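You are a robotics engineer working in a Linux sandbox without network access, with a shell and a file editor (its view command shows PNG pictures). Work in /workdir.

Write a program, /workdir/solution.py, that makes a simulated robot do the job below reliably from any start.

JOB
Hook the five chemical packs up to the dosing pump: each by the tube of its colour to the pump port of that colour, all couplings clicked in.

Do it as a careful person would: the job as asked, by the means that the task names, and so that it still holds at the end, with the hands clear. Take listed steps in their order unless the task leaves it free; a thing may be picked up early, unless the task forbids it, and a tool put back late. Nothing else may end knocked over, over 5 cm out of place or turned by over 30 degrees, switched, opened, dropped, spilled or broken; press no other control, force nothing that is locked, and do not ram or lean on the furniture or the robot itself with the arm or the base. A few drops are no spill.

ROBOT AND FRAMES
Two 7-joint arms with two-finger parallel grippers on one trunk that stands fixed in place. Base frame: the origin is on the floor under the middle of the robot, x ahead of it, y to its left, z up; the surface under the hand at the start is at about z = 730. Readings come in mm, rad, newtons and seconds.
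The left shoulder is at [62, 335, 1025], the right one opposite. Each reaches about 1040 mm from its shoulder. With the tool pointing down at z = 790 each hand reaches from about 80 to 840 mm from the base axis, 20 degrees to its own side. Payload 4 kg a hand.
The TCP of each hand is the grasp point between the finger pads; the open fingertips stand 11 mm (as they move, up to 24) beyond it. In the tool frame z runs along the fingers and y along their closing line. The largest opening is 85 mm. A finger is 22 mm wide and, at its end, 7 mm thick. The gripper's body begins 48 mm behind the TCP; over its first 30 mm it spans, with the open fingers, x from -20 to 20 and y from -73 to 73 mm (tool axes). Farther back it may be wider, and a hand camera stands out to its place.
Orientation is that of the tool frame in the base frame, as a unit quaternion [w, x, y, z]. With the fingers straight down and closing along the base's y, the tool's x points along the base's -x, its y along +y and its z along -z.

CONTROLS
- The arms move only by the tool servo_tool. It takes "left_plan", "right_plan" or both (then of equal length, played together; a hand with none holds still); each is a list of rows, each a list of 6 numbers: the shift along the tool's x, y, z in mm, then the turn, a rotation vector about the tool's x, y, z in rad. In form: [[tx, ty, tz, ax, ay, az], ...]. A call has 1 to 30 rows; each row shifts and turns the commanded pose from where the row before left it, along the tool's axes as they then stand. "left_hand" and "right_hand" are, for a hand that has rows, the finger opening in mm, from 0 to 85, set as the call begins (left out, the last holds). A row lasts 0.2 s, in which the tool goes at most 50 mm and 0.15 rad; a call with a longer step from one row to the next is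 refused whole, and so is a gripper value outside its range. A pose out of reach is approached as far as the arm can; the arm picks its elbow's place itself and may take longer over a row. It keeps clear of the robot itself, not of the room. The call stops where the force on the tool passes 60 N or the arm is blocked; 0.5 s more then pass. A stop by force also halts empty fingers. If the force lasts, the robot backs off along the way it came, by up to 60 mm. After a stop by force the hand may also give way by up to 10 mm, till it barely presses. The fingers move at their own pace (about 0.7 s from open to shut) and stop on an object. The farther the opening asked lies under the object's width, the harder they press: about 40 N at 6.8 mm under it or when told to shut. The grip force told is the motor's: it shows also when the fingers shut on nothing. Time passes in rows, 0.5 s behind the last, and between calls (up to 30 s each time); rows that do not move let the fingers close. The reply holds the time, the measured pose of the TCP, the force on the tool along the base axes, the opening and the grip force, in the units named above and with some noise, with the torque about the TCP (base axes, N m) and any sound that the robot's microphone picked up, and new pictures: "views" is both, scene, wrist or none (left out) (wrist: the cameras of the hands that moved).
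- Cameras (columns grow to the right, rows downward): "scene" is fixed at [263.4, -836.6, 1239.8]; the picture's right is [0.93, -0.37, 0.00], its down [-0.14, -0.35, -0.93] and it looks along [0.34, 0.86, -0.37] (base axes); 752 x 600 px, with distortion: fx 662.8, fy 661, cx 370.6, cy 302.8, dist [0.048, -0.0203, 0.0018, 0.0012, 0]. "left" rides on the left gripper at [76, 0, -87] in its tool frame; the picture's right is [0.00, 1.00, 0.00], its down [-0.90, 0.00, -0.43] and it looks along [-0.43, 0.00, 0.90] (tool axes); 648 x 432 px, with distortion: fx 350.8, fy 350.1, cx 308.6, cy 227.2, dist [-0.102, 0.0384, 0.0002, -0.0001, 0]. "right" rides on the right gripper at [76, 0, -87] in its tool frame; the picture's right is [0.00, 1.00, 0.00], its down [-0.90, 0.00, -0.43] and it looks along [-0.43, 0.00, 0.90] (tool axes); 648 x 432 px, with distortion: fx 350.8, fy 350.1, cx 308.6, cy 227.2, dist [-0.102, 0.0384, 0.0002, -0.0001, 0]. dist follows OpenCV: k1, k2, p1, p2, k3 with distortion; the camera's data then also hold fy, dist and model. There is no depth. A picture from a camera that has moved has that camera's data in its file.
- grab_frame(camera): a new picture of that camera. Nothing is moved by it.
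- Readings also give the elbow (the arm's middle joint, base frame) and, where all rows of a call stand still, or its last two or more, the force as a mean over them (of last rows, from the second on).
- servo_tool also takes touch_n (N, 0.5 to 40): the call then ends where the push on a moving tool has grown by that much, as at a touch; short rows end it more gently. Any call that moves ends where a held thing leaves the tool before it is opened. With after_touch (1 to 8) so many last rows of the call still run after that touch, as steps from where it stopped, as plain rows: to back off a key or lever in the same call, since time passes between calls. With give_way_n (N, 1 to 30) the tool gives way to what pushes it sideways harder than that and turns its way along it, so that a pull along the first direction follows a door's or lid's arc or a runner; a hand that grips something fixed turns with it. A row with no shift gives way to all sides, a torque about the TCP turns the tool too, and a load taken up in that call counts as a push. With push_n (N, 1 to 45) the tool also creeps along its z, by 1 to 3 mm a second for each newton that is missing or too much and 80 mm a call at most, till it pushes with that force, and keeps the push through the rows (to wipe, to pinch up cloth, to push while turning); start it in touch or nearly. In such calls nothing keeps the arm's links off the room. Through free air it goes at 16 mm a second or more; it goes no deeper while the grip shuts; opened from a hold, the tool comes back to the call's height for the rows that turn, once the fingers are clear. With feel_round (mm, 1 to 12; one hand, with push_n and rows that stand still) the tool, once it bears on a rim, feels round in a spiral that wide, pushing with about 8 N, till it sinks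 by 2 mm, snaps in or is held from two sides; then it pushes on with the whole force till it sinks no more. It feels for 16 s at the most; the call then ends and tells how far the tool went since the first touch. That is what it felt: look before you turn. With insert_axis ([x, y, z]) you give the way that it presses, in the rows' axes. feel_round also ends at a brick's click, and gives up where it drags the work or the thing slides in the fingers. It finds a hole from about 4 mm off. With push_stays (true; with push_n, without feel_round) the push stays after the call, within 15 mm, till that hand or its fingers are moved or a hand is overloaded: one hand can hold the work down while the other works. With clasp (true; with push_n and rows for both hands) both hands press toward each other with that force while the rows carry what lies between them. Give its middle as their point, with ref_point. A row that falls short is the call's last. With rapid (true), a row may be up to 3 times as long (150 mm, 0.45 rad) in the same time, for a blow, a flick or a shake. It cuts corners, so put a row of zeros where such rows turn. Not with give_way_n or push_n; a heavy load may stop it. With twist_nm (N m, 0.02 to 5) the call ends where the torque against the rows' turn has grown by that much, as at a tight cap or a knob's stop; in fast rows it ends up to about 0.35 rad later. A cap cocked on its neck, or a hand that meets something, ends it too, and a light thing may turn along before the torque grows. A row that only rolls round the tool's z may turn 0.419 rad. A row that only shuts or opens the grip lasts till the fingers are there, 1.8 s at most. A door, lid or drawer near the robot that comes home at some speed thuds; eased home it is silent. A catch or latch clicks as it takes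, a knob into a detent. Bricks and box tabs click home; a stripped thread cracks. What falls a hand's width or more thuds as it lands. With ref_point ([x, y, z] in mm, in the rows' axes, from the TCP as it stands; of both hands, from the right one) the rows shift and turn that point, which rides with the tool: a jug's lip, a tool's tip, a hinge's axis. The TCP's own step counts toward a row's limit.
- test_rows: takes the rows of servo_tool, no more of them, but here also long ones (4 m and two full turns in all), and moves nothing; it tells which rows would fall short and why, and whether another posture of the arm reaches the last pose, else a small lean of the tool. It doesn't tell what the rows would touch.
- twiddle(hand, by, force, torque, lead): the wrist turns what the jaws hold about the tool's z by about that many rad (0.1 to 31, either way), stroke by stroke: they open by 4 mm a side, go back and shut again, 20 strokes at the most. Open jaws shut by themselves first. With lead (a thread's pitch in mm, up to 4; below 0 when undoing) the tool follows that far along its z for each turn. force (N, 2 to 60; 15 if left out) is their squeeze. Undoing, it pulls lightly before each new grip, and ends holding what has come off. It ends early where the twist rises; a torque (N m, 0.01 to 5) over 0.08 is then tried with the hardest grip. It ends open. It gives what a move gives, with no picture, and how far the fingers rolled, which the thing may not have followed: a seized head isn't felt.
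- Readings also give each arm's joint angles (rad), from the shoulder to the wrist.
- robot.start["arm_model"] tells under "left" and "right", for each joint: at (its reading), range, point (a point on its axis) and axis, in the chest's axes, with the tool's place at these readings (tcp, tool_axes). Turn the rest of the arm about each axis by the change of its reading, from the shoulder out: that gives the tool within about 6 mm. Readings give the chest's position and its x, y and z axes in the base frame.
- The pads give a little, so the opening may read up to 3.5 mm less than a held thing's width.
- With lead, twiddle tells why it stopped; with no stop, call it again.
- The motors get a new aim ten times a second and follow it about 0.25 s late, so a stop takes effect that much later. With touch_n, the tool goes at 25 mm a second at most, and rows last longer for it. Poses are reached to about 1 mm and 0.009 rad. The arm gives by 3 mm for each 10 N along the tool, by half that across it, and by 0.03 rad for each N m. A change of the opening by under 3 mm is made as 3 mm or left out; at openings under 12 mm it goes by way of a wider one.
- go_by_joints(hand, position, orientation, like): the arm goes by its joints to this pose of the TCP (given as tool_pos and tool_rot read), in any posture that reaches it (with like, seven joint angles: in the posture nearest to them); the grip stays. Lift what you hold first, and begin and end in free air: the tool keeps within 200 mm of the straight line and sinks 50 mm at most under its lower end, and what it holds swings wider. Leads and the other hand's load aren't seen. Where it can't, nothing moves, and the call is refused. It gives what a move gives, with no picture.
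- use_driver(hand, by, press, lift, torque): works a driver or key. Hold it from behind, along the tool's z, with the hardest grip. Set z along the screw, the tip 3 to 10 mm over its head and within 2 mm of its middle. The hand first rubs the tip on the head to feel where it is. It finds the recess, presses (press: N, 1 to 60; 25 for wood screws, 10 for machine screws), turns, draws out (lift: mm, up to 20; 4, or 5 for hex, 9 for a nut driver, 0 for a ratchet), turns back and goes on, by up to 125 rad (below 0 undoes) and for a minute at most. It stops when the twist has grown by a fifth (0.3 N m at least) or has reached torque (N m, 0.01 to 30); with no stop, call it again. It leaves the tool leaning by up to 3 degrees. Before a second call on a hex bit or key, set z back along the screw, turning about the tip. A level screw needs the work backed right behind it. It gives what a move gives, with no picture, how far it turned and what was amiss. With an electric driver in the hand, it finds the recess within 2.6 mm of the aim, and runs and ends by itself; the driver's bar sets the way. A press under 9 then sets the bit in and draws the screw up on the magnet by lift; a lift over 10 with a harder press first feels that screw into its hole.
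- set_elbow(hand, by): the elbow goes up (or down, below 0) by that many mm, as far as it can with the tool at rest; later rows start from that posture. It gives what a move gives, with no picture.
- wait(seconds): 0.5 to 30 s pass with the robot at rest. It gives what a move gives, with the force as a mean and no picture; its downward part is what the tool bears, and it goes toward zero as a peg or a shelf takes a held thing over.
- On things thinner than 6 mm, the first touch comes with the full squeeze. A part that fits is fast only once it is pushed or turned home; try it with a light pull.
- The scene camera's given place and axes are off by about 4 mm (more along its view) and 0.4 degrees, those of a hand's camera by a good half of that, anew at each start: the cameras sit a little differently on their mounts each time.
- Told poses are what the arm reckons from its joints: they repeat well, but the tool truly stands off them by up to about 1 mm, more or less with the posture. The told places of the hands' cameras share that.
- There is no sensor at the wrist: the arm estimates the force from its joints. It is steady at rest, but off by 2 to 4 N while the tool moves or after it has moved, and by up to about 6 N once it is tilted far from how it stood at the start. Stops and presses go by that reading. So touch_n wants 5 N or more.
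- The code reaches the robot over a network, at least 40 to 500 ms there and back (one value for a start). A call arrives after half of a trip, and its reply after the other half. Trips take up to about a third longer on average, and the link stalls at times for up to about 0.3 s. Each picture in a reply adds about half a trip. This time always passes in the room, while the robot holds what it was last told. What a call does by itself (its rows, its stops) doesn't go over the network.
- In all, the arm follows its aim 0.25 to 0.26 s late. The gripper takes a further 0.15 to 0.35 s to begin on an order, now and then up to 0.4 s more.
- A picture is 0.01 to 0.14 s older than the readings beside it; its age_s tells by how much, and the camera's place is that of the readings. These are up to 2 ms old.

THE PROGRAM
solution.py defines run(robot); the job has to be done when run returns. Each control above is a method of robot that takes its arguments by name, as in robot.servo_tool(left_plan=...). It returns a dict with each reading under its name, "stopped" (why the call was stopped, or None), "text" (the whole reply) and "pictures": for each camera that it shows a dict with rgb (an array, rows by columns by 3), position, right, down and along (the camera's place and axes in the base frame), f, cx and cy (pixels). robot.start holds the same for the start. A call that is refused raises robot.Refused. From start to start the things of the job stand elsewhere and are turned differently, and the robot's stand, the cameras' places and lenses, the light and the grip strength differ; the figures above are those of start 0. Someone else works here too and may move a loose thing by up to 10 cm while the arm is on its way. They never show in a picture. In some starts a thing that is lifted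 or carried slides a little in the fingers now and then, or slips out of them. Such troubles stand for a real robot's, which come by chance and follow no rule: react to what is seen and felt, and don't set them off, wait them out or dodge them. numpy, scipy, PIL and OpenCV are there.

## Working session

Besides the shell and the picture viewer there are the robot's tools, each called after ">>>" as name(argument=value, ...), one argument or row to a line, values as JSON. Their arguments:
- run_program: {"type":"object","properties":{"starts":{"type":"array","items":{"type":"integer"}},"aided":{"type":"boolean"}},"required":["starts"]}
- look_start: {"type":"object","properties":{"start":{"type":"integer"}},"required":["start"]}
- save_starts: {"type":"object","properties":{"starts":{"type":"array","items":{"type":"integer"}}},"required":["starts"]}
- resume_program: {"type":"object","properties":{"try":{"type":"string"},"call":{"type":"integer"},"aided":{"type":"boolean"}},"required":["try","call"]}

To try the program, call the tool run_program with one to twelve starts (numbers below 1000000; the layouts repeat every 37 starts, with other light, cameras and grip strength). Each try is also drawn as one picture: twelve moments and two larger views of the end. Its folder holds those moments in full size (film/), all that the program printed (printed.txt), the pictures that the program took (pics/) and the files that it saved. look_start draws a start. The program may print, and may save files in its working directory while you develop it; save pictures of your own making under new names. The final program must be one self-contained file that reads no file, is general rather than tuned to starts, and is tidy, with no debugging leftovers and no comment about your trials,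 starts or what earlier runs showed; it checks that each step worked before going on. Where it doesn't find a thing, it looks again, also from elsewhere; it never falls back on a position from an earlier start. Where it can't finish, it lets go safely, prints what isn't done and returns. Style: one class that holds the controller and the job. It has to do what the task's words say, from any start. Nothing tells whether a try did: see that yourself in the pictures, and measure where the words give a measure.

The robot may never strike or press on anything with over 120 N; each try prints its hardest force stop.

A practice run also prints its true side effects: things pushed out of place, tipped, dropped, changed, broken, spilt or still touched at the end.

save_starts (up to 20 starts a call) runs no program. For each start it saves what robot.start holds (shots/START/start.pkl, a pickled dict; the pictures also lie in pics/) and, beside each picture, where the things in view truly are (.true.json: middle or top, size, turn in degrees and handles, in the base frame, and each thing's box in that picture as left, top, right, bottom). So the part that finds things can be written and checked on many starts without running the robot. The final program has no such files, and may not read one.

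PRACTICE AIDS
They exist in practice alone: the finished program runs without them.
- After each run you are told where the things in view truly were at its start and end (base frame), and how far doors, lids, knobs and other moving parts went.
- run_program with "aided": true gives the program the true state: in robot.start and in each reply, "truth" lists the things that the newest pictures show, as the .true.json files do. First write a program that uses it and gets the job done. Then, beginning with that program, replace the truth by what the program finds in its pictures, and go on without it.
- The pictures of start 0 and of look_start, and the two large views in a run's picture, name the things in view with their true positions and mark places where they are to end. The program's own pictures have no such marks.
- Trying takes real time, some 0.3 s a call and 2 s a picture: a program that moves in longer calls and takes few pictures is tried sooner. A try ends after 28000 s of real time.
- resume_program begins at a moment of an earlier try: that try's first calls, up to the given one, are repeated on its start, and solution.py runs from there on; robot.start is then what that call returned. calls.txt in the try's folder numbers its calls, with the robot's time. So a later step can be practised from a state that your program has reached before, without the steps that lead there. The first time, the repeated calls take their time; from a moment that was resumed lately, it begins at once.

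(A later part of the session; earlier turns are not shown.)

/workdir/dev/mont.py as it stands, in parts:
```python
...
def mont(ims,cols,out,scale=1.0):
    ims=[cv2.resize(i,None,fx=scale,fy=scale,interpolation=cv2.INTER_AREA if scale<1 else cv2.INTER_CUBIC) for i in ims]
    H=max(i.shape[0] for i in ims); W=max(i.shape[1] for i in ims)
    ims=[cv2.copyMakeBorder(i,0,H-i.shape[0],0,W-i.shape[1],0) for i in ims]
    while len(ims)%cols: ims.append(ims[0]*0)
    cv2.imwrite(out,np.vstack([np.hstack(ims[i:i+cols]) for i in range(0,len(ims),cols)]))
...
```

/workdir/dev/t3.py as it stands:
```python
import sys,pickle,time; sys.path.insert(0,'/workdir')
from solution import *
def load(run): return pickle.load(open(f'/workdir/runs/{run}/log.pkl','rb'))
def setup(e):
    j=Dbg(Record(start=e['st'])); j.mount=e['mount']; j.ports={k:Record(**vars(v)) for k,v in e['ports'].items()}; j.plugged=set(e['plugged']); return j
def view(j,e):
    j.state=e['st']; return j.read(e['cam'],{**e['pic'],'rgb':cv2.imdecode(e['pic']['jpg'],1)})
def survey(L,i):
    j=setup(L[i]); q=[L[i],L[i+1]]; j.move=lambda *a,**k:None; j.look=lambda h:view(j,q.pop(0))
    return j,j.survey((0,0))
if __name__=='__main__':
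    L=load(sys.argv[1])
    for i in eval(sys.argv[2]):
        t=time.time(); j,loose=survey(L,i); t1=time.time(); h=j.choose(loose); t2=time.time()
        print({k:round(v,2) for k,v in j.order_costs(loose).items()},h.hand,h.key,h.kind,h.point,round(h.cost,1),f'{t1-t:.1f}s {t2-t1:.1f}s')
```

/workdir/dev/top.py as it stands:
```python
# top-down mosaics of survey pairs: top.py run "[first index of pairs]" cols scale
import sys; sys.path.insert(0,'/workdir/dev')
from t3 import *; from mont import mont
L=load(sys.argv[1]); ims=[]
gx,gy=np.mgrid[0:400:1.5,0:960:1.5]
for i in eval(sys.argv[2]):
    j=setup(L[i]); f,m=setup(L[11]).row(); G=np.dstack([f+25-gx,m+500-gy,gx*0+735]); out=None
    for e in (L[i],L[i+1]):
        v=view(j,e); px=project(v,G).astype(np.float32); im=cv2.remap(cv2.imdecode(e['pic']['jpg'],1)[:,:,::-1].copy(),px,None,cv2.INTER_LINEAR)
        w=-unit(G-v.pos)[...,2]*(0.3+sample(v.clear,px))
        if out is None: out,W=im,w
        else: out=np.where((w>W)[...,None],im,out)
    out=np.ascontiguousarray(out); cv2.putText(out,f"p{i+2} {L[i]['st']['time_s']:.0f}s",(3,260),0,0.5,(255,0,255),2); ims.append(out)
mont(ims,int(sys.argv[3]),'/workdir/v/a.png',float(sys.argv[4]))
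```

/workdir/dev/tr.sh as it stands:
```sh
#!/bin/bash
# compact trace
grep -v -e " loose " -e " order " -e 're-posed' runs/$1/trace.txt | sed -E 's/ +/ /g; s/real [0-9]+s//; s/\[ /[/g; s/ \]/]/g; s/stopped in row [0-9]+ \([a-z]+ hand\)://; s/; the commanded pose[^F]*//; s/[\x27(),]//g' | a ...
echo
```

View /workdir/runs/024_start16/film.png

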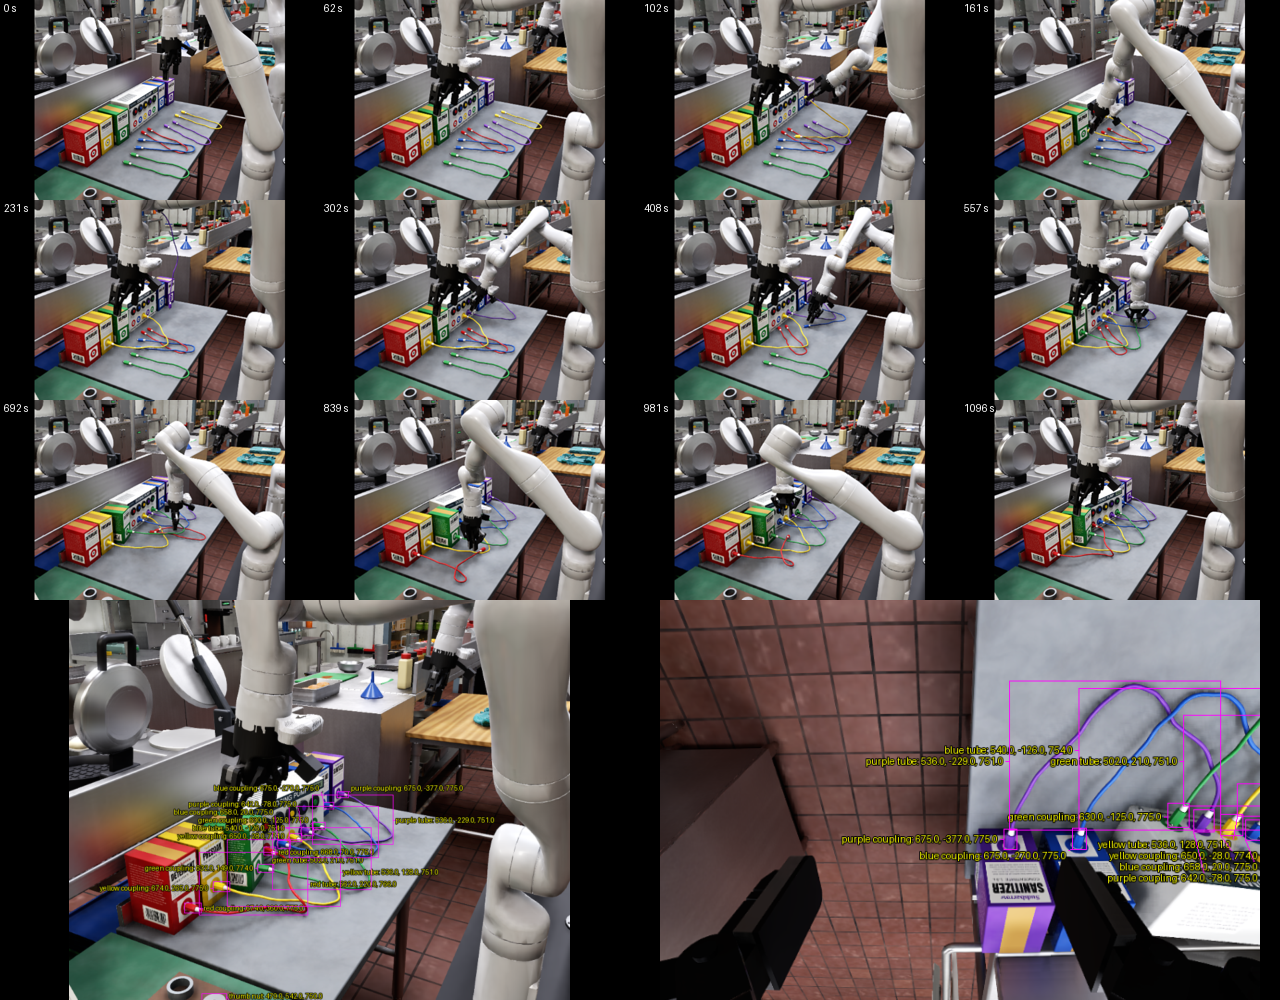

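```bash
cd /workdir; cat > dev/boxmove.py <<'E'
import pickle,sys,numpy as np
for d in sys.argv[1:]:
    L=pickle.load(open(f'runs/{d}/log.pkl','rb')); last={}
    print('==',d)
    for i,e in enumerate(L):
        for t in e['truth'] or []:
            n=t['name']
            if 'coupling' in n or 'tube' in n: continue
            p=np.array(t.get('middle') or t.get('top')); a=t.get('turn',t.get('turn_deg',0))
            if n in last and (np.linalg.norm(p-last[n][0])>4): print(f"  p{i} {e['st']['time_s']:.0f}s {e['tag']} {n} {np.round(p-last[n][0])} turn {last[n][1]}->{a} (since p{last[n][2]})")
            last[n]=(p,a,i)
E
python3 - <<'E'
import pickle
L=pickle.load(open('/workdir/runs/024_start16/log.pkl','rb'))
for t in L[10]['truth']: print(t)
E
```

```text
{'name': 'red tube', 'centre': [481.0, 78.0, 735.0], 'corners': [[374.0, 92.0, 737.0], [594.0, 18.0, 737.0], [606.0, 62.0, 737.0], [384.0, 130.0, 733.0]], 'top_z': 739.0}
{'name': 'red coupling', 'centre': [624.0, 55.0, 737.0], 'size': [15.0, 15.0, 44.0], 'yaw': 71.0, 'tilt': 90, 'foot_top_z': [730.0, 745.0]}
{'name': 'red coupling', 'centre': [613.0, 12.0, 737.0], 'size': [15.0, 15.0, 44.0], 'yaw': 73.0, 'tilt': 90, 'foot_top_z': [730.0, 745.0]}
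{'name': 'yellow tube', 'centre': [407.0, -213.0, 733.0], 'corners': [[297.0, -205.0, 733.0], [523.0, -269.0, 737.0], [536.0, -207.0, 737.0], [311.0, -168.0, 733.0]], 'top_z': 737.0}
{'name': 'yellow coupling', 'centre': [555.0, -211.0, 737.0], 'size': [15.0, 15.0, 44.0], 'yaw': 79.0, 'tilt': 90, 'foot_top_z': [730.0, 745.0]}
{'name': 'yellow coupling', 'centre': [542.0, -273.0, 737.0], 'size': [15.0, 15.0, 44.0], 'yaw': 79.0, 'tilt': 90, 'foot_top_z': [730.0, 745.0]}
{'name': 'green tube', 'centre': [415.0, 267.0, 733.0], 'corners': [[310.0, 285.0, 733.0], [312.0, 241.0, 733.0], [542.0, 244.0, 737.0], [537.0, 308.0, 737.0]], 'top_z': 737.0}
{'name': 'green coupling', 'centre': [557.0, 310.0, 737.0], 'size': [15.0, 15.0, 44.0], 'yaw': 94.0, 'tilt': 90, 'foot_top_z': [730.0, 745.0]}
{'name': 'green coupling', 'centre': [562.0, 246.0, 737.0], 'size': [15.0, 15.0, 44.0], 'yaw': 94.0, 'tilt': 90, 'foot_top_z': [730.0, 745.0]}
{'name': 'blue tube', 'centre': [449.0, 110.0, 736.0], 'corners': [[346.0, 106.0, 738.0], [361.0, 55.0, 733.0], [580.0, 119.0, 739.0], [555.0, 181.0, 737.0]], 'top_z': 739.0}
{'name': 'blue coupling', 'centre': [573.0, 188.0, 737.0], 'size': [15.0, 15.0, 44.0], 'yaw': 112.0, 'tilt': 90, 'foot_top_z': [730.0, 745.0]}
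{'name': 'blue coupling', 'centre': [598.0, 125.0, 738.0], 'size': [15.0, 15.0, 44.0], 'yaw': 107.0, 'tilt': 87, 'foot_top_z': [729.0, 748.0]}
{'name': 'purple tube', 'centre': [406.0, -44.0, 733.0], 'corners': [[299.0, -19.0, 733.0], [512.0, -117.0, 737.0], [534.0, -57.0, 737.0], [319.0, 15.0, 733.0]], 'top_z': 737.0}
{'name': 'purple coupling', 'centre': [553.0, -64.0, 737.0], 'size': [15.0, 15.0, 44.0], 'yaw': 70.0, 'tilt': 90, 'foot_top_z': [730.0, 745.0]}
{'name': 'purple coupling', 'centre': [531.0, -124.0, 737.0], 'size': [15.0, 15.0, 44.0], 'yaw': 70.0, 'tilt': 90, 'foot_top_z': [730.0, 745.0]}
{'name': 'delimer pack', 'centre': [725.0, 162.0, 810.0], 'size': [88.0, 112.0, 160.0], 'yaw': -93.0, 'tilt': 0, 'foot_top_z': [730.0, 890.0]}
```

```bash
cd /workdir; cat > dev/boxmove.py <<'E'
import pickle,sys,numpy as np,glob
for d in sorted(glob.glob('runs/'+sys.argv[1]+'*')):
    L=pickle.load(open(f'{d}/log.pkl','rb')); last={}
    print('==',d)
    for i,e in enumerate(L):
        for t in e['truth'] or []:
            n=t['name']
            if not('pack' in n or 'pump' in n): continue
            p=np.array(t['centre'])[:2]; a=t['yaw']
            if n in last and (np.linalg.norm(p-last[n][0])>6) and (p[0]-last[n][0][0]<-3 or abs(p[1]-last[n][0][1])>8): print(f"  p{last[n][2]}-{i} {e['st']['time_s']:.0f}s {e['tag']} {n} {np.round(p-last[n][0])} turn {last[n][1]}->{a}")
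            last[n]=(p,a,i)
E
python3 dev/boxmove.py 024; python3 dev/boxmove.py 019
```

```text
== runs/024_start12
  p74-83 805s line_up presoak pack [-10. -10.] turn -90.0->-80.0
== runs/024_start15
== runs/024_start16
  p71-74 675s survey delimer pack [-22.  -6.] turn -90.0->-78.0
  p74-78 714s survey delimer pack [-56.  12.] turn -78.0->-88.0
  p77-127 1082s view_row dosing pump [-25.  11.] turn -90.0->-100.0
== runs/024_start17
  p76-78 1058s line_up delimer pack [-6.  2.] turn -90.0->-93.0
  p95-97 1299s line_up delimer pack [-6.  1.] turn -90.0->-92.0
== runs/024_start18
  p47-67 683s survey sanitizer pack [-18.  11.] turn -90.0->-105.0
== runs/024_start19
== runs/024_start20
== runs/024_start21
== runs/024_start22
== runs/024_start23
== runs/019_start1
== runs/019_start10
== runs/019_start11
== runs/019_start12
== runs/019_start13
== runs/019_start14
== runs/019_start8
== runs/019_start9
```

```bash
cd /workdir; python3 - <<'E'
import pickle,numpy as np
np.set_printoptions(precision=1,suppress=True,linewidth=200)
J=pickle.load(open('runs/024_start16/js.pkl','rb'))
for t,h,j,p,F in J:
    if 636<t<680: print(f'{t:.1f}',h,p,F)
E
grep -n -A14 '634s' runs/024_start16/trace.txt | cut -c1-200; python3 dev/top.py 024_start16 "[66,70,74]" 3 0.8
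```

```text
637.7 left [ 430.5  479.  1080.4] [2.1 0.4 0.5]
639.4 right [ 560.7 -130.2  894.3] [-1.4  2.2 -2.4]
642.5 right [495.5 -18.4 795.9] [-0.3  1.7 -3.2]
643.6 right [495.5 -19.5 777.5] [-1.2  1.6 -2. ]
645.4 right [495.4 -19.1 754.5] [-1.2  0.2 -0.3]
647.3 right [495.  -19.2 754.3] [-1.9 -0.5  1.2]
649.7 right [472.6  11.8 769.8] [ 2.6 -0.2 -0.8]
653.1 right [472.9  11.6 840.1] [ 4.2 -1.  -4.9]
655.4 right [468.   -9.  864.9] [ 0.9  0.5 -3. ]
657.0 right [467.7 -18.3 874.4] [ 2.9  3.2 -3.8]
658.4 right [466.  -19.4 842.5] [ 0.6  0.5 -2.9]
663.1 right [466.  -18.6 758.9] [-0.4  0.9 -2.6]
664.9 right [465.9 -18.5 758.7] [-0.3  0.6 -2.6]
666.0 right [465.7 -18.6 785.2] [-0.7  0.6 -1.8]
668.0 right [465.6 -18.6 785.2] [-0.8  0.5 -1.8]
669.7 right [466.9 -17.5 895.2] [ 0.1  1.2 -3.8]
672.7 right [ 428.8 -480.1 1082.1] [-1.   0.1 -2. ]
675.0 left [ 437.9  268.8 1054.5] [ 0.5 -2.3  1.2]
676.5 right [ 438.  -372.3 1054. ] [-0.3  1.3 -3.7]
679.2 right [ 430.7 -480.9 1080.5] [-1.1  1.1 -2.5]
72:[634s p72] loose r(659,-89,-43) r(584,-134,-50) missing 2
73:[634s p72]   order r17 under 
74:[634s p72] ADV right ('red', 'pump') tilted [ 583.9 -134.2  737.5] cost 18.5 real 1514s
75-[639s p73]   take tube d0 t0 yaw-44 o11.6 cost 6.7 [495.2 -19.  734.5]
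76-[647s p74]   held w4.3 lean -0.2 pitch 0.0 score 1.33 [ 582.2 -133.3  737.6] [-142.1   -0.    16.3]
77-[655s p74]    touch 7.0 short [  5.1  72.6 -71.3] F [0.9, 0.5, -3.0]
78-[657s p74]    touch 7.0 short [  4.8  63.3 -61.8] F [2.9, 3.2, -3.8]
79-Trying again: the tube is caught
80-[676s p76] loose r(618,18,26) r(604,29,13) missing 2
81-[676s p76]   order r17 under 
82-[676s p76] ADV left ('red', 'pump') tube [618.1  17.9 737.6] cost 5.2 real 1641s
83-[682s p77]   take tube d0 t0 yaw32 o19.0 cost 4.9 [528.9 -17.2 734.5]
84-[690s p78]   held w3.9 lean 5.9 pitch -5.8 score 1.21 [617.4  16.9 738.7] [-93.3  -0.   15.9]
85-[706s p78]    touch 6.0 short [ 0.4 -0.9  4.5] F [-0.6, -0.6, 0.0]
86-[712s p78]    servo left None None F [ 6.  -2.  -4.4] w 47.6 [485.7  64.1 893.9]
87-[715s p80] loose r(554,107,12) r(558,92,33) missing 2
88-[715s p80]   order r16 under 
```

View /workdir/v/a.png

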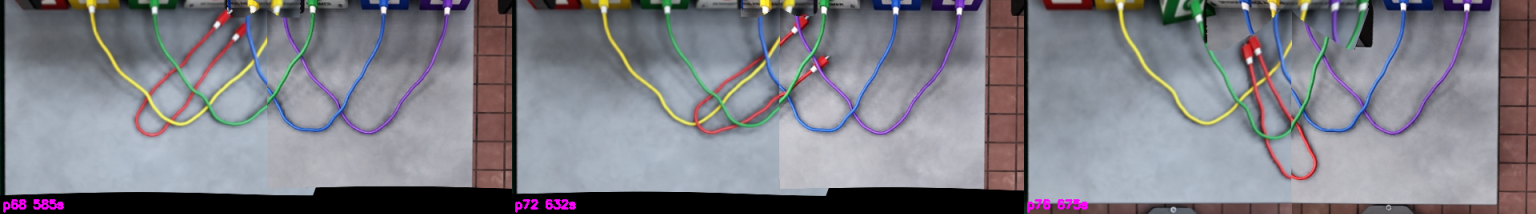

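```bash
cd /workdir; python3 - <<'E'
import pickle,numpy as np
np.set_printoptions(precision=1,suppress=True,linewidth=200)
J=pickle.load(open('runs/024_start16/js.pkl','rb'))
for t,h,j,p,F in J:
    if 686<t<716: print(f'{t:.1f}',h,p,F)
E
cat dev/top.py; cat dev/mont.py
```

```text
686.2 left [529.1 -16.4 776.9] [ 1.  -1.2  1. ]
688.1 left [529.2 -17.7 754.4] [-0.1 -2.2  1.4]
690.0 left [529.2 -17.8 754.4] [ 0.1 -2.2  0.2]
692.4 left [492.2 -32.8 769. ] [ 3.4 -0.8  0.3]
696.0 left [490.9 -31.8 841.6] [ 0.8 -2.3  0.2]
700.3 left [483.   62.8 841.3] [-0.1 -2.  -0.2]
702.9 left [483.9  64.1 790.2] [ 1.  -2.  -0.2]
705.6 left [484.1  62.4 759.7] [-0.6 -0.6  0. ]
707.5 left [484.2  62.3 759.8] [-0.3 -1.5 -0.9]
708.5 left [484.3  63.9 785.5] [1.3 0.3 0.8]
710.4 left [484.5  63.6 785.5] [ 1.6 -0.1  0.6]
712.0 left [485.7  64.1 893.9] [ 6.  -2.  -4.4]
713.5 left [ 497.1  186.1 1056.1] [ 0.8 -1.9 -0.9]
715.2 right [ 497.9 -291.9 1054.7] [ 0.8  0.2 -3. ]
# top-down mosaics of survey pairs: top.py run "[first index of pairs]" cols scale
import sys; sys.path.insert(0,'/workdir/dev')
from t3 import *; from mont import mont
L=load(sys.argv[1]); ims=[]
gx,gy=np.mgrid[0:400:1.5,0:960:1.5]
for i in eval(sys.argv[2]):
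    j=setup(L[i]); f,m=setup(L[11]).row(); G=np.dstack([f+25-gx,m+500-gy,gx*0+735]); out=None
    for e in (L[i],L[i+1]):
        v=view(j,e); px=project(v,G).astype(np.float32); im=cv2.remap(cv2.imdecode(e['pic']['jpg'],1)[:,:,::-1].copy(),px,None,cv2.INTER_LINEAR)
        w=-unit(G-v.pos)[...,2]*(0.3+sample(v.clear,px))
        if out is None: out,W=im,w
        else: out=np.where((w>W)[...,None],im,out)
    out=np.ascontiguousarray(out); cv2.putText(out,f"p{i+2} {L[i]['st']['time_s']:.0f}s",(3,260),0,0.5,(255,0,255),2); ims.append(out)
mont(ims,int(sys.argv[3]),'/workdir/v/a.png',float(sys.argv[4]))
import sys,pickle,cv2,numpy as np
def mont(ims,cols,out,scale=1.0):
    ims=[cv2.resize(i,None,fx=scale,fy=scale,interpolation=cv2.INTER_AREA if scale<1 else cv2.INTER_CUBIC) for i in ims]
    H=max(i.shape[0] for i in ims); W=max(i.shape[1] for i in ims)
    ims=[cv2.copyMakeBorder(i,0,H-i.shape[0],0,W-i.shape[1],0) for i in ims]
    while len(ims)%cols: ims.append(ims[0]*0)
    cv2.imwrite(out,np.vstack([np.hstack(ims[i:i+cols]) for i in range(0,len(ims),cols)]))
def up(e):
    im=np.ascontiguousarray((e['pic']['rgb'] if 'rgb' in e['pic'] else cv2.imdecode(e['pic']['jpg'],1))[:,:,::-1])
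    return im if e['cam']=='scene' else np.ascontiguousarray(im[::-1,::-1])
if __name__=='__main__':
    L=pickle.load(open(sys.argv[1]+'/log.pkl','rb')); idx=eval(sys.argv[2]); cols=int(sys.argv[3]); sc=float(sys.argv[4])
    ims=[]
    for i in idx:
        im=up(L[i]).copy()
        if len(sys.argv)>5:
            x0,y0,x1,y1=eval(sys.argv[5]); im=im[y0:y1,x0:x1].copy()
        cv2.putText(im,f"{i} {L[i]['tag']}",(3,14),0,0.45,(255,0,255),1); ims.append(im)
    mont(ims,cols,'/workdir/v/a.png',sc)
```

```bash
cd /workdir; python3 dev/mont.py runs/024_start16 "[73,76,77,78,79,80]" 3 0.8; python3 - <<'E'
import pickle,cv2,sys
sys.path.insert(0,'dev'); from mont import *
S=pickle.load(open('runs/024_start16/shots.pkl','rb'))
print([s['tag'] for s in S])
ims=[cv2.imdecode(s['pic']['jpg'],1)[150:520,100:600] for s in S if 'caught' in s['tag']]
ims+= [cv2.imread(p)[150:520,100:600] for p in sorted(__import__('glob').glob('runs/024_start16/film/*'))[8:9]]
mont(ims,2,'v/b.png',1.5)
E
ls runs/024_start16/film
```

```text
['p15 hang', 'p29 hang', 'p43 hang', 'p57 hang', 'p74 caught', 'p87 hang']
00_0s.png
01_62s.png
02_102s.png
03_161s.png
04_231s.png
05_302s.png
06_408s.png
07_557s.png
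08_692s.png
09_839s.png
10_981s.png
11_1096s.png
```

View /workdir/v/a.png

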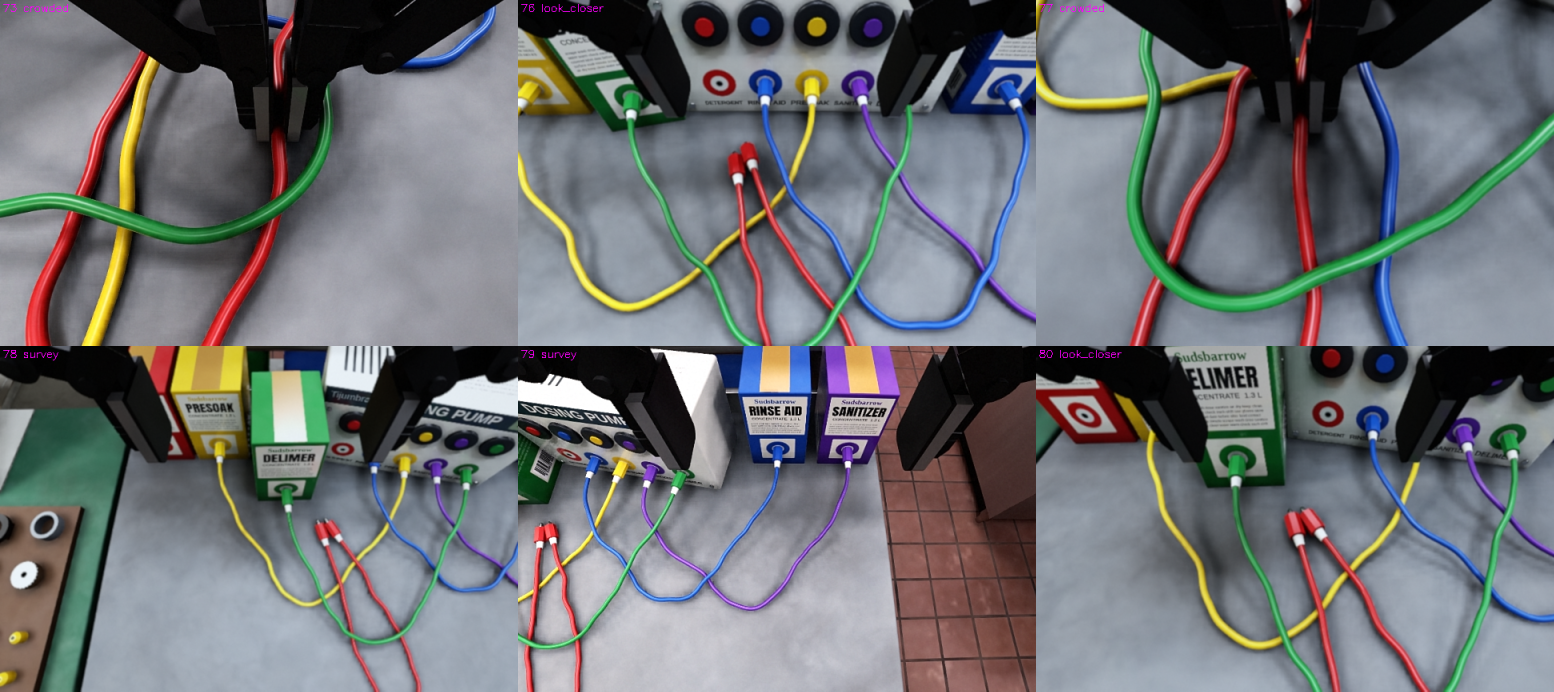

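View /workdir/v/b.png

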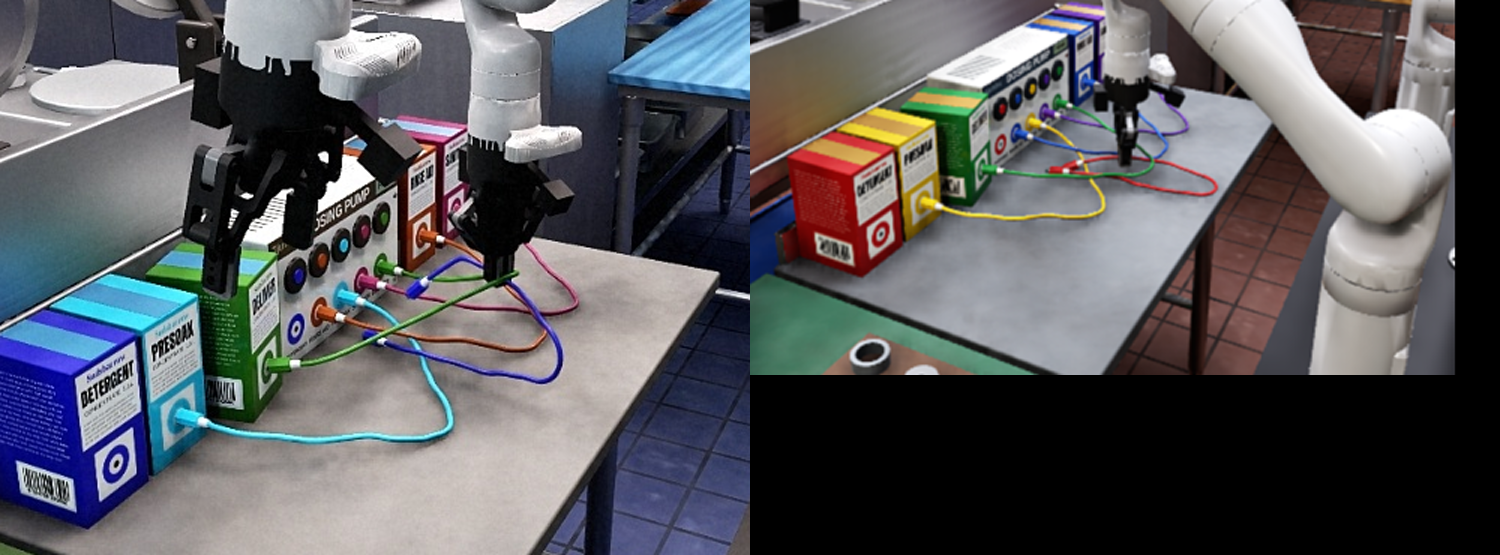

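```bash
cd /workdir; dev/tr.sh 024_start17 | sed -n 5,14p | cut -c1-700; echo; dev/tr.sh 024_start20 | grep purple | cut -c1-600
```

```text
[288s p33] R blue pack tilted [539 -136] c0.2 |take tilted d1 y-59 o28 c0.2 w14 p-10|ok
[337s p40] L green pack tilted [542 327] c0.3 |take tilted d1 y77 o28 c0.3 w14 p0.0|hang bend -1.0 side -1.0 yaw 0 tilt 66 spot [576 -68 737] |FAIL: the arm fell
[465s p45] L green pack tilted [595 380] c0.0 |take tilted d1 y-2 o28 c0.0 w14 p0.0|hang bend -1.0 side -1.0 yaw 0 tilt 62 spot [566 -48 737]| PUSH 4 False end [3 2 -4] [3 2 -2] [4 2 -10] [0 2 -1]| PUSH 4 False end [8 1 -11] [6 1 -9] [9 1 -11] [6 1 -7]| PUSH 4 False end [5 0 1] [4 -1 4] [7 0 -1] [3 0 6]|touch 6.0 [-3.6 -0.3 11] |FAIL: the coupling does not go in
[654s p56] L green pack tilted [589 311] c0.1 |take tilted d1 y33 o28 c0.1 w14 p7.7|hang bend -1.0 side -1.0 yaw 0 tilt 68 spot [586 -78 737] |FAIL: the arm fell |The arm keeps its posture: it found no way there; nothing moved
[764s p61] L green pack tilted [597 230] c0.0 |take tilted d1 y-7 o28 c0.0 w14 p6.4|hang bend -1.0 side -1.0 yaw 0 tilt 74 spot [575 -118 737]| PUSH 4 False end [-1 0 -5] [-2 0 -3] [3 0 -13] [1 0 -2]| PUSH 4 False end [10 2 -4] [8 1 -1] [10 1 -4] [9 1 3]| PUSH 4 False end [6 0 3] [5 0 5] [7 1 0] [4 -1 7]|touch 6.0 [-5.8 0.6 13] |FAIL: the coupling does not go in
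[955s p72] L green pack tilted [589 175] c0.0 |take tilted d1 y11 o28 c0.0 w14 p9.4|hang bend -1.0 side -1.0 yaw 0 tilt 66 spot [585 -58 737]| PUSH 4 False end [0 0 -6] [-3 0 -5] [4 0 -14] [5 -1 -1]| PUSH 4 False end [14 -5 -3] [13 -6 1] [14 -5 0] [12 -6 3]| PUSH 4 False end [7 -3 7] [8 -2 5] [8 -3 2] [7 -2 7]|touch 6.0 [-7.3 -0.1 12] |FAIL: the coupling does not go in
[1144s p84] R green pump tilted [560 -101] c0.4 |take tilted d1 y-59 o28 c0.2 w14 p-10|hang bend 1.0 side 1.0 yaw 5 tilt 76 spot [576 151 737]| ok
[1239s p91] L green pack tilted [551 144] c0.1 |take tilted d1 y36 o28 c0.1 w14 p9.8|PUSH 4 False end [0 0 -4] [-3 -1 -3] [5 0 -13] [5 -1 1]| PUSH 4 False end [13 -3 -3] [12 -5 1] [13 -5 -2] [11 -5 3]| PUSH 4 False end [6 -1 4] [5 -1 6] [7 0 1] [4 0 7]|touch 6.0 [-6.2 -0.5 15] |FAIL: the coupling does not go in
[1384s p103] L green pack tilted [582 193] c2.6 |take tilted d1 y39 o28 c2.6 w15 p11|PUSH 4 False end [-1 0 -3] [-7 0 -2] [2 0 -11] [0 -1 3]| PUSH 4 False end [9 -3 -6] [8 -4 -1] [12 -5 -5] [8 -8 7]| PUSH 4 False end [5 -3 9] [7 -5 16] [7 -4 11] [6 -4 11]|touch 6.0 [-5.5 -0.2 14] |FAIL: the coupling does not go in
[1531s p115] L green pack tilted [577 250] c2.7 |take tilted d1 y43 o28 c2.7 w15 p15|ok

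[77s p12] R purple pack tilted [485 -142] c1.6 |take tilted d1 y-16 o20 c1.7 w14 p0.0|hang bend 1.0 side 1.0 yaw 0 tilt 48 spot [533 -101 737]| PUSH 4 False end [2 -1 -6] [0 -1 -6] [5 -1 -15] [6 -1 -5]| PUSH 4 False end [14 3 -4] [13 1 1] [14 2 -4] [12 1 3]| PUSH 4 False end [8 0 2] [6 0 4] [8 0 -1] [5 0 5]|touch 6.0 [-6.9 0.6 15] |FAIL: the coupling does not go in
[387s p38] R purple pack tilted [536 -179] c0.1 |take tilted d1 y12 o28 c0.0|touch 6.0 [-0.2 -0.4 0.4] w15 p9.3|hang bend 1.0 side 1.0 yaw 0 tilt 48 spot [495 -72 737]| PUSH 4 False end [1 -1 -5] [-3 -1 -5] [5 -1 -12] [2 0 -2]| PUSH 4 False end [10 -1 -4] [9 0 -2] [10 -1 -6] [8 -2 1]| PUSH 4 False end [3 0 0] [2 -1 3] [5 0 -1] [2 0 4]|touch 6.0 [-4.7 0.6 11] |FAIL: the coupling does not go in
[1052s p91] R purple pack tube [530 -86] c5.4 |take tube d0 y44 o19 c5.4 w4.4 p8.6 
[1107s p95] R purple pack tilted [524 -111] c0.0 |take tilted d1 y0 o28 c0.0 w14 p0.0|hang bend 1.0 side 1.0 yaw 0 tilt 28 spot [427 -211 737]| PUSH 4 False end [-3 -1 -3] [-4 -1 -2] [-1 -1 -8] [-7 -1 0]| PUSH 4 False end [1 -2 -8] [1 -2 -4] [7 -2 -12] [5 -1 1]| PUSH 4 False end [6 0 2] [5 -1 4] [9 0 -1] [5 -1 6]|touch 6.0 [-3.3 -0.3 10] |FAIL: the coupling does not go in
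[1290s p106] R purple pack tilted [538 -261] c0.1 |take tilted d1 y30 o28 c0.1 w14 p11|hang bend 1.0 side 1.0 yaw 0 tilt 48 spot [507 -61 737]| ok
[1387s p113] R purple pump tilted [501 -77] c0.2 |take tilted d1 y49 o28 c0.2 w14 p-12|ok|END 10 
```

```bash
cd /workdir; cat dev/p1_see.py
```

```text
    # ------------------------------------------------------------------ pictures

    def pose(self, hand):
        w, x, y, z = self.state[hand + "_tool_rot"]
        return np.array(self.state[hand + "_tool_pos"], float), Rotation.from_quat([x, y, z, w]).as_matrix()

    def width(self, hand):
        return self.state[hand + "_gripper_width"]

    def look(self, hand):
        return self.read(hand, self.robot.grab_frame(camera=hand)["pictures"][hand])

    def read(self, hand, picture):
        """A hand camera's picture, balanced on the grey table and split into the five colours."""
        rgb = cv2.GaussianBlur(picture["rgb"].astype(np.float32), (0, 0), 0.5)
        some = rgb[::4, ::4].reshape(-1, 3)
        grey = some[(some.max(1) > 70) & (some.min(1) > 0.7 * some.max(1))]
        if len(grey):
            rgb /= np.median(grey, 0)
        hue, saturation, value = cv2.split(cv2.cvtColor(rgb, cv2.COLOR_RGB2HSV))
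        vivid = ramp(saturation, 0.15, 0.55) * ramp(saturation * value, 0.04, 0.10)
        tints = {name: vivid * ramp(np.abs((hue - middle + 180) % 360 - 180), spread + 6, spread - 4)
                 for name, (middle, spread) in HUES.items()}
        tcp, tool = self.pose(hand)
        left, _, right = np.linalg.svd(np.array([picture["right"], picture["down"], picture["along"]], float))
        view = Record(hand=hand, tcp=tcp, tool=tool, axes=left @ right, dist=np.array(picture["dist"], float),
                      pos=np.array(picture["position"], float),
                      lens=np.array([[picture["f"], 0, picture["cx"]], [0, picture["fy"], picture["cy"]], [0, 0, 1]]),
                      value=value, saturation=saturation, tints=tints, tinted=sum(tints.values()))
        view = mounted(view, self.mount[hand])
        view.clear = self.unhidden(view, self.width(hand))
        return view

    @staticmethod
    def unhidden(view, opening):
        """Mask of the pixels that the hand's own fingers leave free."""
        mask = np.ones(view.value.shape, np.float32)
        inner, tip = opening / 2, FINGER_TIP - 13.0 * (opening / 85.0) ** 2.5
        pad = ((tip, 11.5, inner, inner + 8), (tip - 14, 11.5, inner, inner + 16), (tip - 45, 11.5, inner, inner + 20))
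        links = ((tip - 38, 20.0, inner + 2, inner + 30), (-60.0, 20.0, max(inner - 4, 9.0), 80.0))
        for side, part in itertools.product((-1, 1), (pad, links)):
            corners = np.array([(x, side * y, z) for z, half, *ys in part for x in (-half, half) for y in ys])
            paint(mask, project(view, view.tcp + corners @ view.tool.T), 0)
        return mask

    # ------------------------------------------------------------------ ports

    @staticmethod
    def on_face(view, lines, pos, yaw):
        """Where sight lines meet a box's front, as (across, up) from its port."""
        normal = heading(yaw)
        spots = view.pos + lines * ((pos - view.pos) @ normal / np.maximum(lines @ normal, 1e-3))[:, None] - pos
        return spots @ heading(yaw + np.pi / 2), spots[:, 2]

    def fit_port(self, view, colour, pos, yaw):
        """Fits a port's ring to the picture. Gives the port's place and heading, and the misfit."""
        blur = 1.3 * np.linalg.norm(pos - view.pos) / view.lens[0, 0]
        outline = project(view, prism(pos, heading(yaw), ((0.0, RING_RADIUS + 5.0),)))
        rows, columns = pixels_within(view, outline)
        seen = view.tints[colour][rows, columns]
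        weight = view.clear[rows, columns] * ramp(view.tinted[rows, columns] - seen, 0.5, 0.2)
        if weight.sum() < 100:
            return pos, yaw, 1.0
        lines = rays(view, np.c_[columns, rows])

        def misses(guess):
            radius = np.hypot(*self.on_face(view, lines, pos + (guess[0], guess[1], 0), guess[2]))
            ring = (np.tanh((radius - DISC_RADIUS) / blur) - np.tanh((radius - RING_RADIUS) / blur)) / 2
            return np.r_[(ring - seen) * weight, 3.0 * (guess[2] - yaw)]

        fit = least_squares(misses, (0.0, 0.0, yaw), x_scale=(1, 1, 0.05), loss="soft_l1", f_scale=0.3, max_nfev=20)
        return pos + (fit.x[0], fit.x[1], 0), fit.x[2], np.abs(fit.fun[:-1]).sum() / weight.sum()

    def find_ports(self, view):
        """Notes and gives every open port that the picture shows: a dark spot in white in a coloured ring."""
        found = {}
        smooth = cv2.GaussianBlur(view.value, (0, 0), 0.8)
        dip = cv2.GaussianBlur(cv2.morphologyEx(smooth, cv2.MORPH_BLACKHAT, np.ones((19, 19))), (0, 0), 1.5)
        rows, columns = np.nonzero((dip == cv2.dilate(dip, np.ones((5, 5)))) & (dip > 0.12) & (view.tinted < 0.6))
        if not len(rows):
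            return found
        spots = at_height(view, np.c_[columns, rows], PORT_HEIGHT)
        spots = spots[np.linalg.norm(spots - view.pos, axis=1) < 750]
        if not len(spots):
            return found
        angles = np.arange(12) * np.pi / 6
        circle = np.c_[0 * angles, np.cos(angles), np.sin(angles)]
        ring, disc, rim = (project(view, spots[:, None] + radius * circle) for radius in (13.8, 6.0, 22.0))
        inside = sample(view.clear, ring).mean(1) > 0.95
        for colour, tint in view.tints.items():
            match = sample(tint, ring).mean(1) - sample(tint, disc).mean(1) - sample(tint, rim).mean(1)
            for spot in spots[inside & (match > 0.4)]:
                pos, yaw, misfit = self.fit_port(view, colour, spot, 0.0)
                key = self.name_port(view, colour, pos, yaw) if misfit < 0.15 else None
                if key:
                    self.note_port(key, pos, yaw, np.linalg.norm(pos - view.pos))
                    found[key] = pos
        self.plugged -= set(found)
        return found

    def name_port(self, view, colour, pos, yaw):
        """Which port a sighting is: a known one near it, else the pack's if the box has the ring's colour."""
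        for key, port in self.ports.items():
            if key[0] == colour and np.linalg.norm(pos - port.pos) < 130.0:
                return key
        border = project(view, pos + patch((-35, 35), (-15, 0, 15)) @ [heading(yaw + np.pi / 2), UP])
        shown = sample(view.clear, border) > 0.9
        if shown.sum() < 2:
            return None
        key = colour, "pack" if sample(view.tints[colour], border)[shown].mean() > 0.4 else "pump"
        return key if key not in self.ports or self.ports[key].distance > np.linalg.norm(pos - view.pos) + 100.0 else None

    def find_hole(self, view, port):
        """Corrects a port's place by its dark hole, seen from close by."""
        pos = port.pos
        for _ in range(3):
            rows, columns = pixels_within(view, project(view, prism(pos, heading(port.yaw), ((0.0, 6.5),))))
            value = view.value[rows, columns]
            if len(value) < 30 or value.min() > 0.4 * value.max():
                return False
            dark = ramp(value, 0.6 * np.percentile(value, 75), 0.3 * np.percentile(value, 75))
            pos = at_height(view, np.c_[columns, rows].T @ dark / dark.sum(), PORT_HEIGHT)[0]
        across = heading(port.yaw + np.pi / 2)
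        port.pos = port.pos + across * ((pos - port.pos) @ across)
        return True

    def note_port(self, key, pos, yaw, distance):
        """Keeps the nearest sighting of a port, or a new one if the box has moved."""
        old = self.ports.get(key)
        moved = old is not None and np.linalg.norm(pos - old.pos) > 4.0 + 0.02 * distance
        if moved and key[1] == "pump":
            for (_, kind), port in list(self.ports.items()):
                if kind == "pump" and port is not old:
                    port.pos, port.distance = port.pos + pos - old.pos, np.inf
        if old is None or moved or distance < max(1.2 * old.distance, 300.0):
            self.ports[key] = Record(pos=pos, yaw=yaw, distance=distance)

    def boxes(self):
        """The pump and the packs as (middle of the front at port height, heading, measures)."""
        found = [(port.pos, port.yaw, BOXES["pack"]) for (_, kind), port in self.ports.items() if kind == "pack"]
        row = np.array([port.pos for (_, kind), port in self.ports.items() if kind == "pump"])
        if len(row) > 1:
            found.append((row.mean(0), -math.atan(np.polyfit(row[:, 1], row[:, 0], 1)[0]), BOXES["pump"]))
        return found

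    # ------------------------------------------------------------------ couplings

    def chart(self, view):
        """Lays a picture out on the map of the table."""
        clear = view.clear.copy()
        for front, yaw, (width, depth, height, _) in self.boxes():
            foot = placed(front, yaw, patch((-3, depth), (-width / 2 - 2, width / 2 + 2)))
            paint(clear, project(view, [(*xy, z) for xy in foot for z in (TABLE, TABLE + height)]), 0)
        for key in self.plugged:
            port = self.ports[key]
            paint(clear, project(view, prism(port.pos, heading(port.yaw), ((-38.0, 10.0), (0.0, 14.0)))), 0)
        pixels = project(view, self.grid)
        seen = sample(clear, pixels)
        neutral = ramp(view.saturation, 0.3, 0.15)
        return Record(seen=seen > 0.9, steep=-unit(self.grid - view.pos)[..., 2],
                      tints={name: sample(tint, pixels) * seen for name, tint in view.tints.items()},
                      white=sample(neutral * ramp(view.value, 0.9, 1.25), pixels) * seen,
                      bare=sample(neutral * ramp(view.value, 0.3, 0.5), pixels) * seen)

    @staticmethod
    def draw_coupling(view, pixels, centre, axis):
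        """How much of each pixel is a coupling's body, its white boot and the first bit of its tube."""
        body, boot, stub = (coverage(project(view, prism(centre, axis, part)), pixels) for part in (BODY, BOOT, STUB))
        if (view.pos - centre) @ axis < BOOT[1][0]:
            return body * (1 - boot), boot * (1 - stub), stub
        return body, boot * (1 - body), stub * (1 - boot)

    def fit_coupling(self, views, colour, guess, stiffness=(1.5, 30.0)):
        """Fits a coupling's place, yaw and pitch to pictures. The stiffness holds it on the table, and level."""
        for _ in range(2):
            windows = []
            for view in views:
                outline = prism(guess[:3], heading(*guess[3:]), ((-27.0, 8.0), (-12.0, 12.5), (17.0, 12.5)))
                rows, columns = pixels_within(view, project(view, outline))
                seen = view.tints[colour][rows, columns]
                weight = view.clear[rows, columns] * ramp(view.tinted[rows, columns] - seen, 0.4, 0.15)
                if weight.sum() < 60:
                    return None
                windows.append((view, np.c_[columns, rows].astype(float), seen, weight / math.sqrt(len(seen) / 600)))

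            def misses(pose):
                errors = [[stiffness[0] * (pose[2] - resting(pose[4])), stiffness[1] * pose[4]]]
                for view, pixels, seen, weight in windows:
                    body, _, stub = self.draw_coupling(view, pixels, pose[:3], heading(*pose[3:]))
                    errors.append((np.maximum(body, stub) - seen) * weight)
                return np.concatenate(errors)

            guess = least_squares(misses, guess, x_scale=(1, 1, 1, 0.05, 0.05), loss="soft_l1", f_scale=0.3,
                                  max_nfev=12, xtol=1e-5, ftol=1e-3).x
        view, pixels, seen, weight = windows[-1]
        body, boot, stub = self.draw_coupling(view, pixels, guess[:3], heading(*guess[3:]))

        def mean(values, part):
            return float((values * part * weight).sum() / ((part * weight).sum() + 1e-6))

        ground = 1 - np.clip(body + boot + stub, 0, 1)
        value, saturation, tinted = (sample(layer, pixels) for layer in (view.value, view.saturation, view.tinted))
        core = ramp(boot, 0.7, 0.9)
        score = (mean(ramp(seen, 0.3, 0.7), ramp(body, 0.6, 0.8)) - 0.8 * mean(seen, ramp(ground, 0.8, 1.0))
                 - mean(saturation, core) + 0.25 * ramp(mean(value, core) / (mean(value, ground) + 1e-6), 1.0, 1.5)
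                 + 0.3 * ramp((tinted * stub).sum() / (stub.sum() + 1e-6), 0.0, 0.5))
        return Record(colour=colour, centre=guess[:3], yaw=wrap(guess[3]), pitch=guess[4], score=score, view=view,
                      steep=-unit(guess[:3] - view.pos)[2])

    def fit_closely(self, views, coupling):
        """Fits a coupling to two pictures, which also shows whether it lies on something."""
        closer = self.fit_coupling(views, coupling.colour, np.r_[coupling.centre, coupling.yaw, 0.0], (0.15, 2.0))
        if closer and closer.centre[2] < resting(closer.pitch) + 3.8:
            closer = self.fit_coupling(views, coupling.colour, np.r_[closer.centre, closer.yaw, closer.pitch], (15.0, 2.0))
        if not closer or closer.score < 0.7 or np.linalg.norm((closer.centre - coupling.centre)[:2]) > 15:
            raise Setback("the coupling is not where it was")
        closer.pitch -= PITCH_BIAS
        if LEVEL[0] < closer.pitch < LEVEL[1]:
            closer.pitch = 0.0
        return closer

    def find_couplings(self, view, chart, colour, near=None):
        """The loose couplings of a colour in a picture, the clearest first."""
        own = chart.tints[colour]
        filled = np.maximum(own, 0.5 * sum(chart.tints.values()))
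        blobs = (cv2.blur(filled, (9, 9)) > 0.6) & (cv2.blur(own, (15, 15)) > 0.25)
        blobs &= cv2.blur(chart.bare, (51, 51)) > 0.25
        if near is not None:
            blobs &= np.linalg.norm(self.grid[..., :2] - near[:2], axis=2) < 130
        spots = self.grid[blobs][::1 + blobs.sum() // 6000]
        if not len(spots):
            return []
        body = patch(range(-9, 10, 3), (-5, -2.5, 0, 2.5, 5))
        boot = patch((-15.5, -17.5, -19.5), (-2, 0, 2))
        stub = patch((-27, -30, -33), (-1.5, 0, 1.5))
        around = np.vstack([patch(range(-18, 13, 6), (-12.5, 12.5)), patch((19, 22), (-6, 0, 6))])
        yaws = np.arange(32) * np.pi / 16
        terms = ((filled, body, 1.0), (own, body, 0.5), (own, boot, -0.7), (chart.white, boot, 0.5),
                 (filled, stub, 0.3), (own, around, -1.0))
        match = np.array([sum(gain * sample(layer, cells(placed(spots, yaw, part))).mean(1)
                              for layer, part, gain in terms) for yaw in yaws])
        best = match.max(0)
        found = []
        for _ in range(4):
            index = best.argmax()
            if best[index] < 1.05:
                break
            best[np.linalg.norm(spots - spots[index], axis=1) < 13] = 0
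            likeliest = yaws[match[:, index].argmax()]
            for yaw in (likeliest, likeliest + np.pi):
                coupling = self.fit_coupling([view], colour, np.r_[spots[index, :2], LYING, yaw, 0.0])
                if coupling and coupling.score > 1.0:
                    found.append(coupling)
                if not coupling or not 0.8 < coupling.score < 1.3:
                    break
        return self.distinct(sorted(found, key=lambda coupling: -coupling.score))

    @staticmethod
    def distinct(couplings):
        """Drops each sighting of a coupling but the first."""
        kept = []
        for coupling in couplings:
            coupling.boot = coupling.centre - 17.0 * heading(coupling.yaw)
            if all(np.linalg.norm(coupling.centre - other.centre) > 13 and np.linalg.norm(coupling.boot - other.boot) > 9
                   for other in kept):
                kept.append(coupling)
        return kept
```

```bash
cd /workdir; cat dev/t8.py; cat dev/t3.py
```

```text
import sys,glob,re; sys.path.insert(0,'/workdir/dev')
from t3 import *
def things(e): 
    t=e['truth']; return t['things'] if isinstance(t,dict) else t
def truth(e,colour,c):
    T=[t for t in things(e) if t['name']==colour+' coupling']
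    t=min(T,key=lambda t:np.linalg.norm(t['centre']-c)) if T else None
    return t if t and np.linalg.norm(t['centre']-c)<20 else None
rows=[]
for run in sorted(glob.glob('runs/'+sys.argv[1]+'_start*')):
    L=load(run[5:]); tr=open(run+'/trace.txt').read().split('\n')
    P={int(m[1]):m[2]=='True' for l in tr if (m:=re.search(r'p(\d+)\]\s+PUSH \(.*?\) (\w+)',l))}
    hangs=[int(m[1]) for l in tr if (m:=re.search(r'p(\d+)\]\s+hang',l))]
    tk=None
    for i,e in enumerate(L):
        h=e['hold']
        if not h: continue
        j=setup(e); p,R=j.pose(e['cam'])
        if e['tag'] in('take','crowded'):
            if tk is None or tk[0]!=i-1: tk=(i,truth(e,h['key'][0],p+R@h['centre']),p+R@h['centre'],j.width(e['cam'])); n=0
        elif i+1 in P:
            c=p+R@h['centre']; t=truth(e,h['key'][0],c); n+=1
            if t and tk[1]: rows.append([int(run[5:8]),int(run[14:]),i,n,any(tk[0]<k<=i for k in hangs),P[i+1],math.degrees(h['coupling']['pitch']),tk[1]['tilt']-90,t['tilt']-90,*(t['centre']-c),tk[1]['centre'][2]-tk[2][2],tk[3],j.width(e['cam']),h['length']])
A=np.array(rows,float); np.save('/tmp/A.npy',A); np.set_printoptions(precision=1,suppress=True,linewidth=200,threshold=9999)
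F=A[A[:,3]==1]
for hung in (1,0):
    B=F[F[:,4]==hung]; print('hung',hung,len(B),'ok',B[:,5].mean().round(2),'mean est,take,lineup,dx,dy,dz,dz0',B[:,6:13].mean(0),'sd',B[:,6:13].std(0))
    print(' lineup tilt hist ok ',sorted(B[B[:,5]==1,8].astype(int).tolist()))
print(F[F[:,5]==0][:,[1,2,4,6,7,8,9,10,11,12,13,14,15]])
import sys,pickle,time; sys.path.insert(0,'/workdir')
from solution import *
def load(run): return pickle.load(open(f'/workdir/runs/{run}/log.pkl','rb'))
def setup(e):
    j=Dbg(Record(start=e['st'])); j.mount=e['mount']; j.ports={k:Record(**vars(v)) for k,v in e['ports'].items()}; j.plugged=set(e['plugged']); return j
def view(j,e):
    j.state=e['st']; return j.read(e['cam'],{**e['pic'],'rgb':cv2.imdecode(e['pic']['jpg'],1)})
def survey(L,i):
    j=setup(L[i]); q=[L[i],L[i+1]]; j.move=lambda *a,**k:None; j.look=lambda h:view(j,q.pop(0))
    return j,j.survey((0,0))
if __name__=='__main__':
    L=load(sys.argv[1])
    for i in eval(sys.argv[2]):
        t=time.time(); j,loose=survey(L,i); t1=time.time(); h=j.choose(loose); t2=time.time()
        print({k:round(v,2) for k,v in j.order_costs(loose).items()},h.hand,h.key,h.kind,h.point,round(h.cost,1),f'{t1-t:.1f}s {t2-t1:.1f}s')
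```

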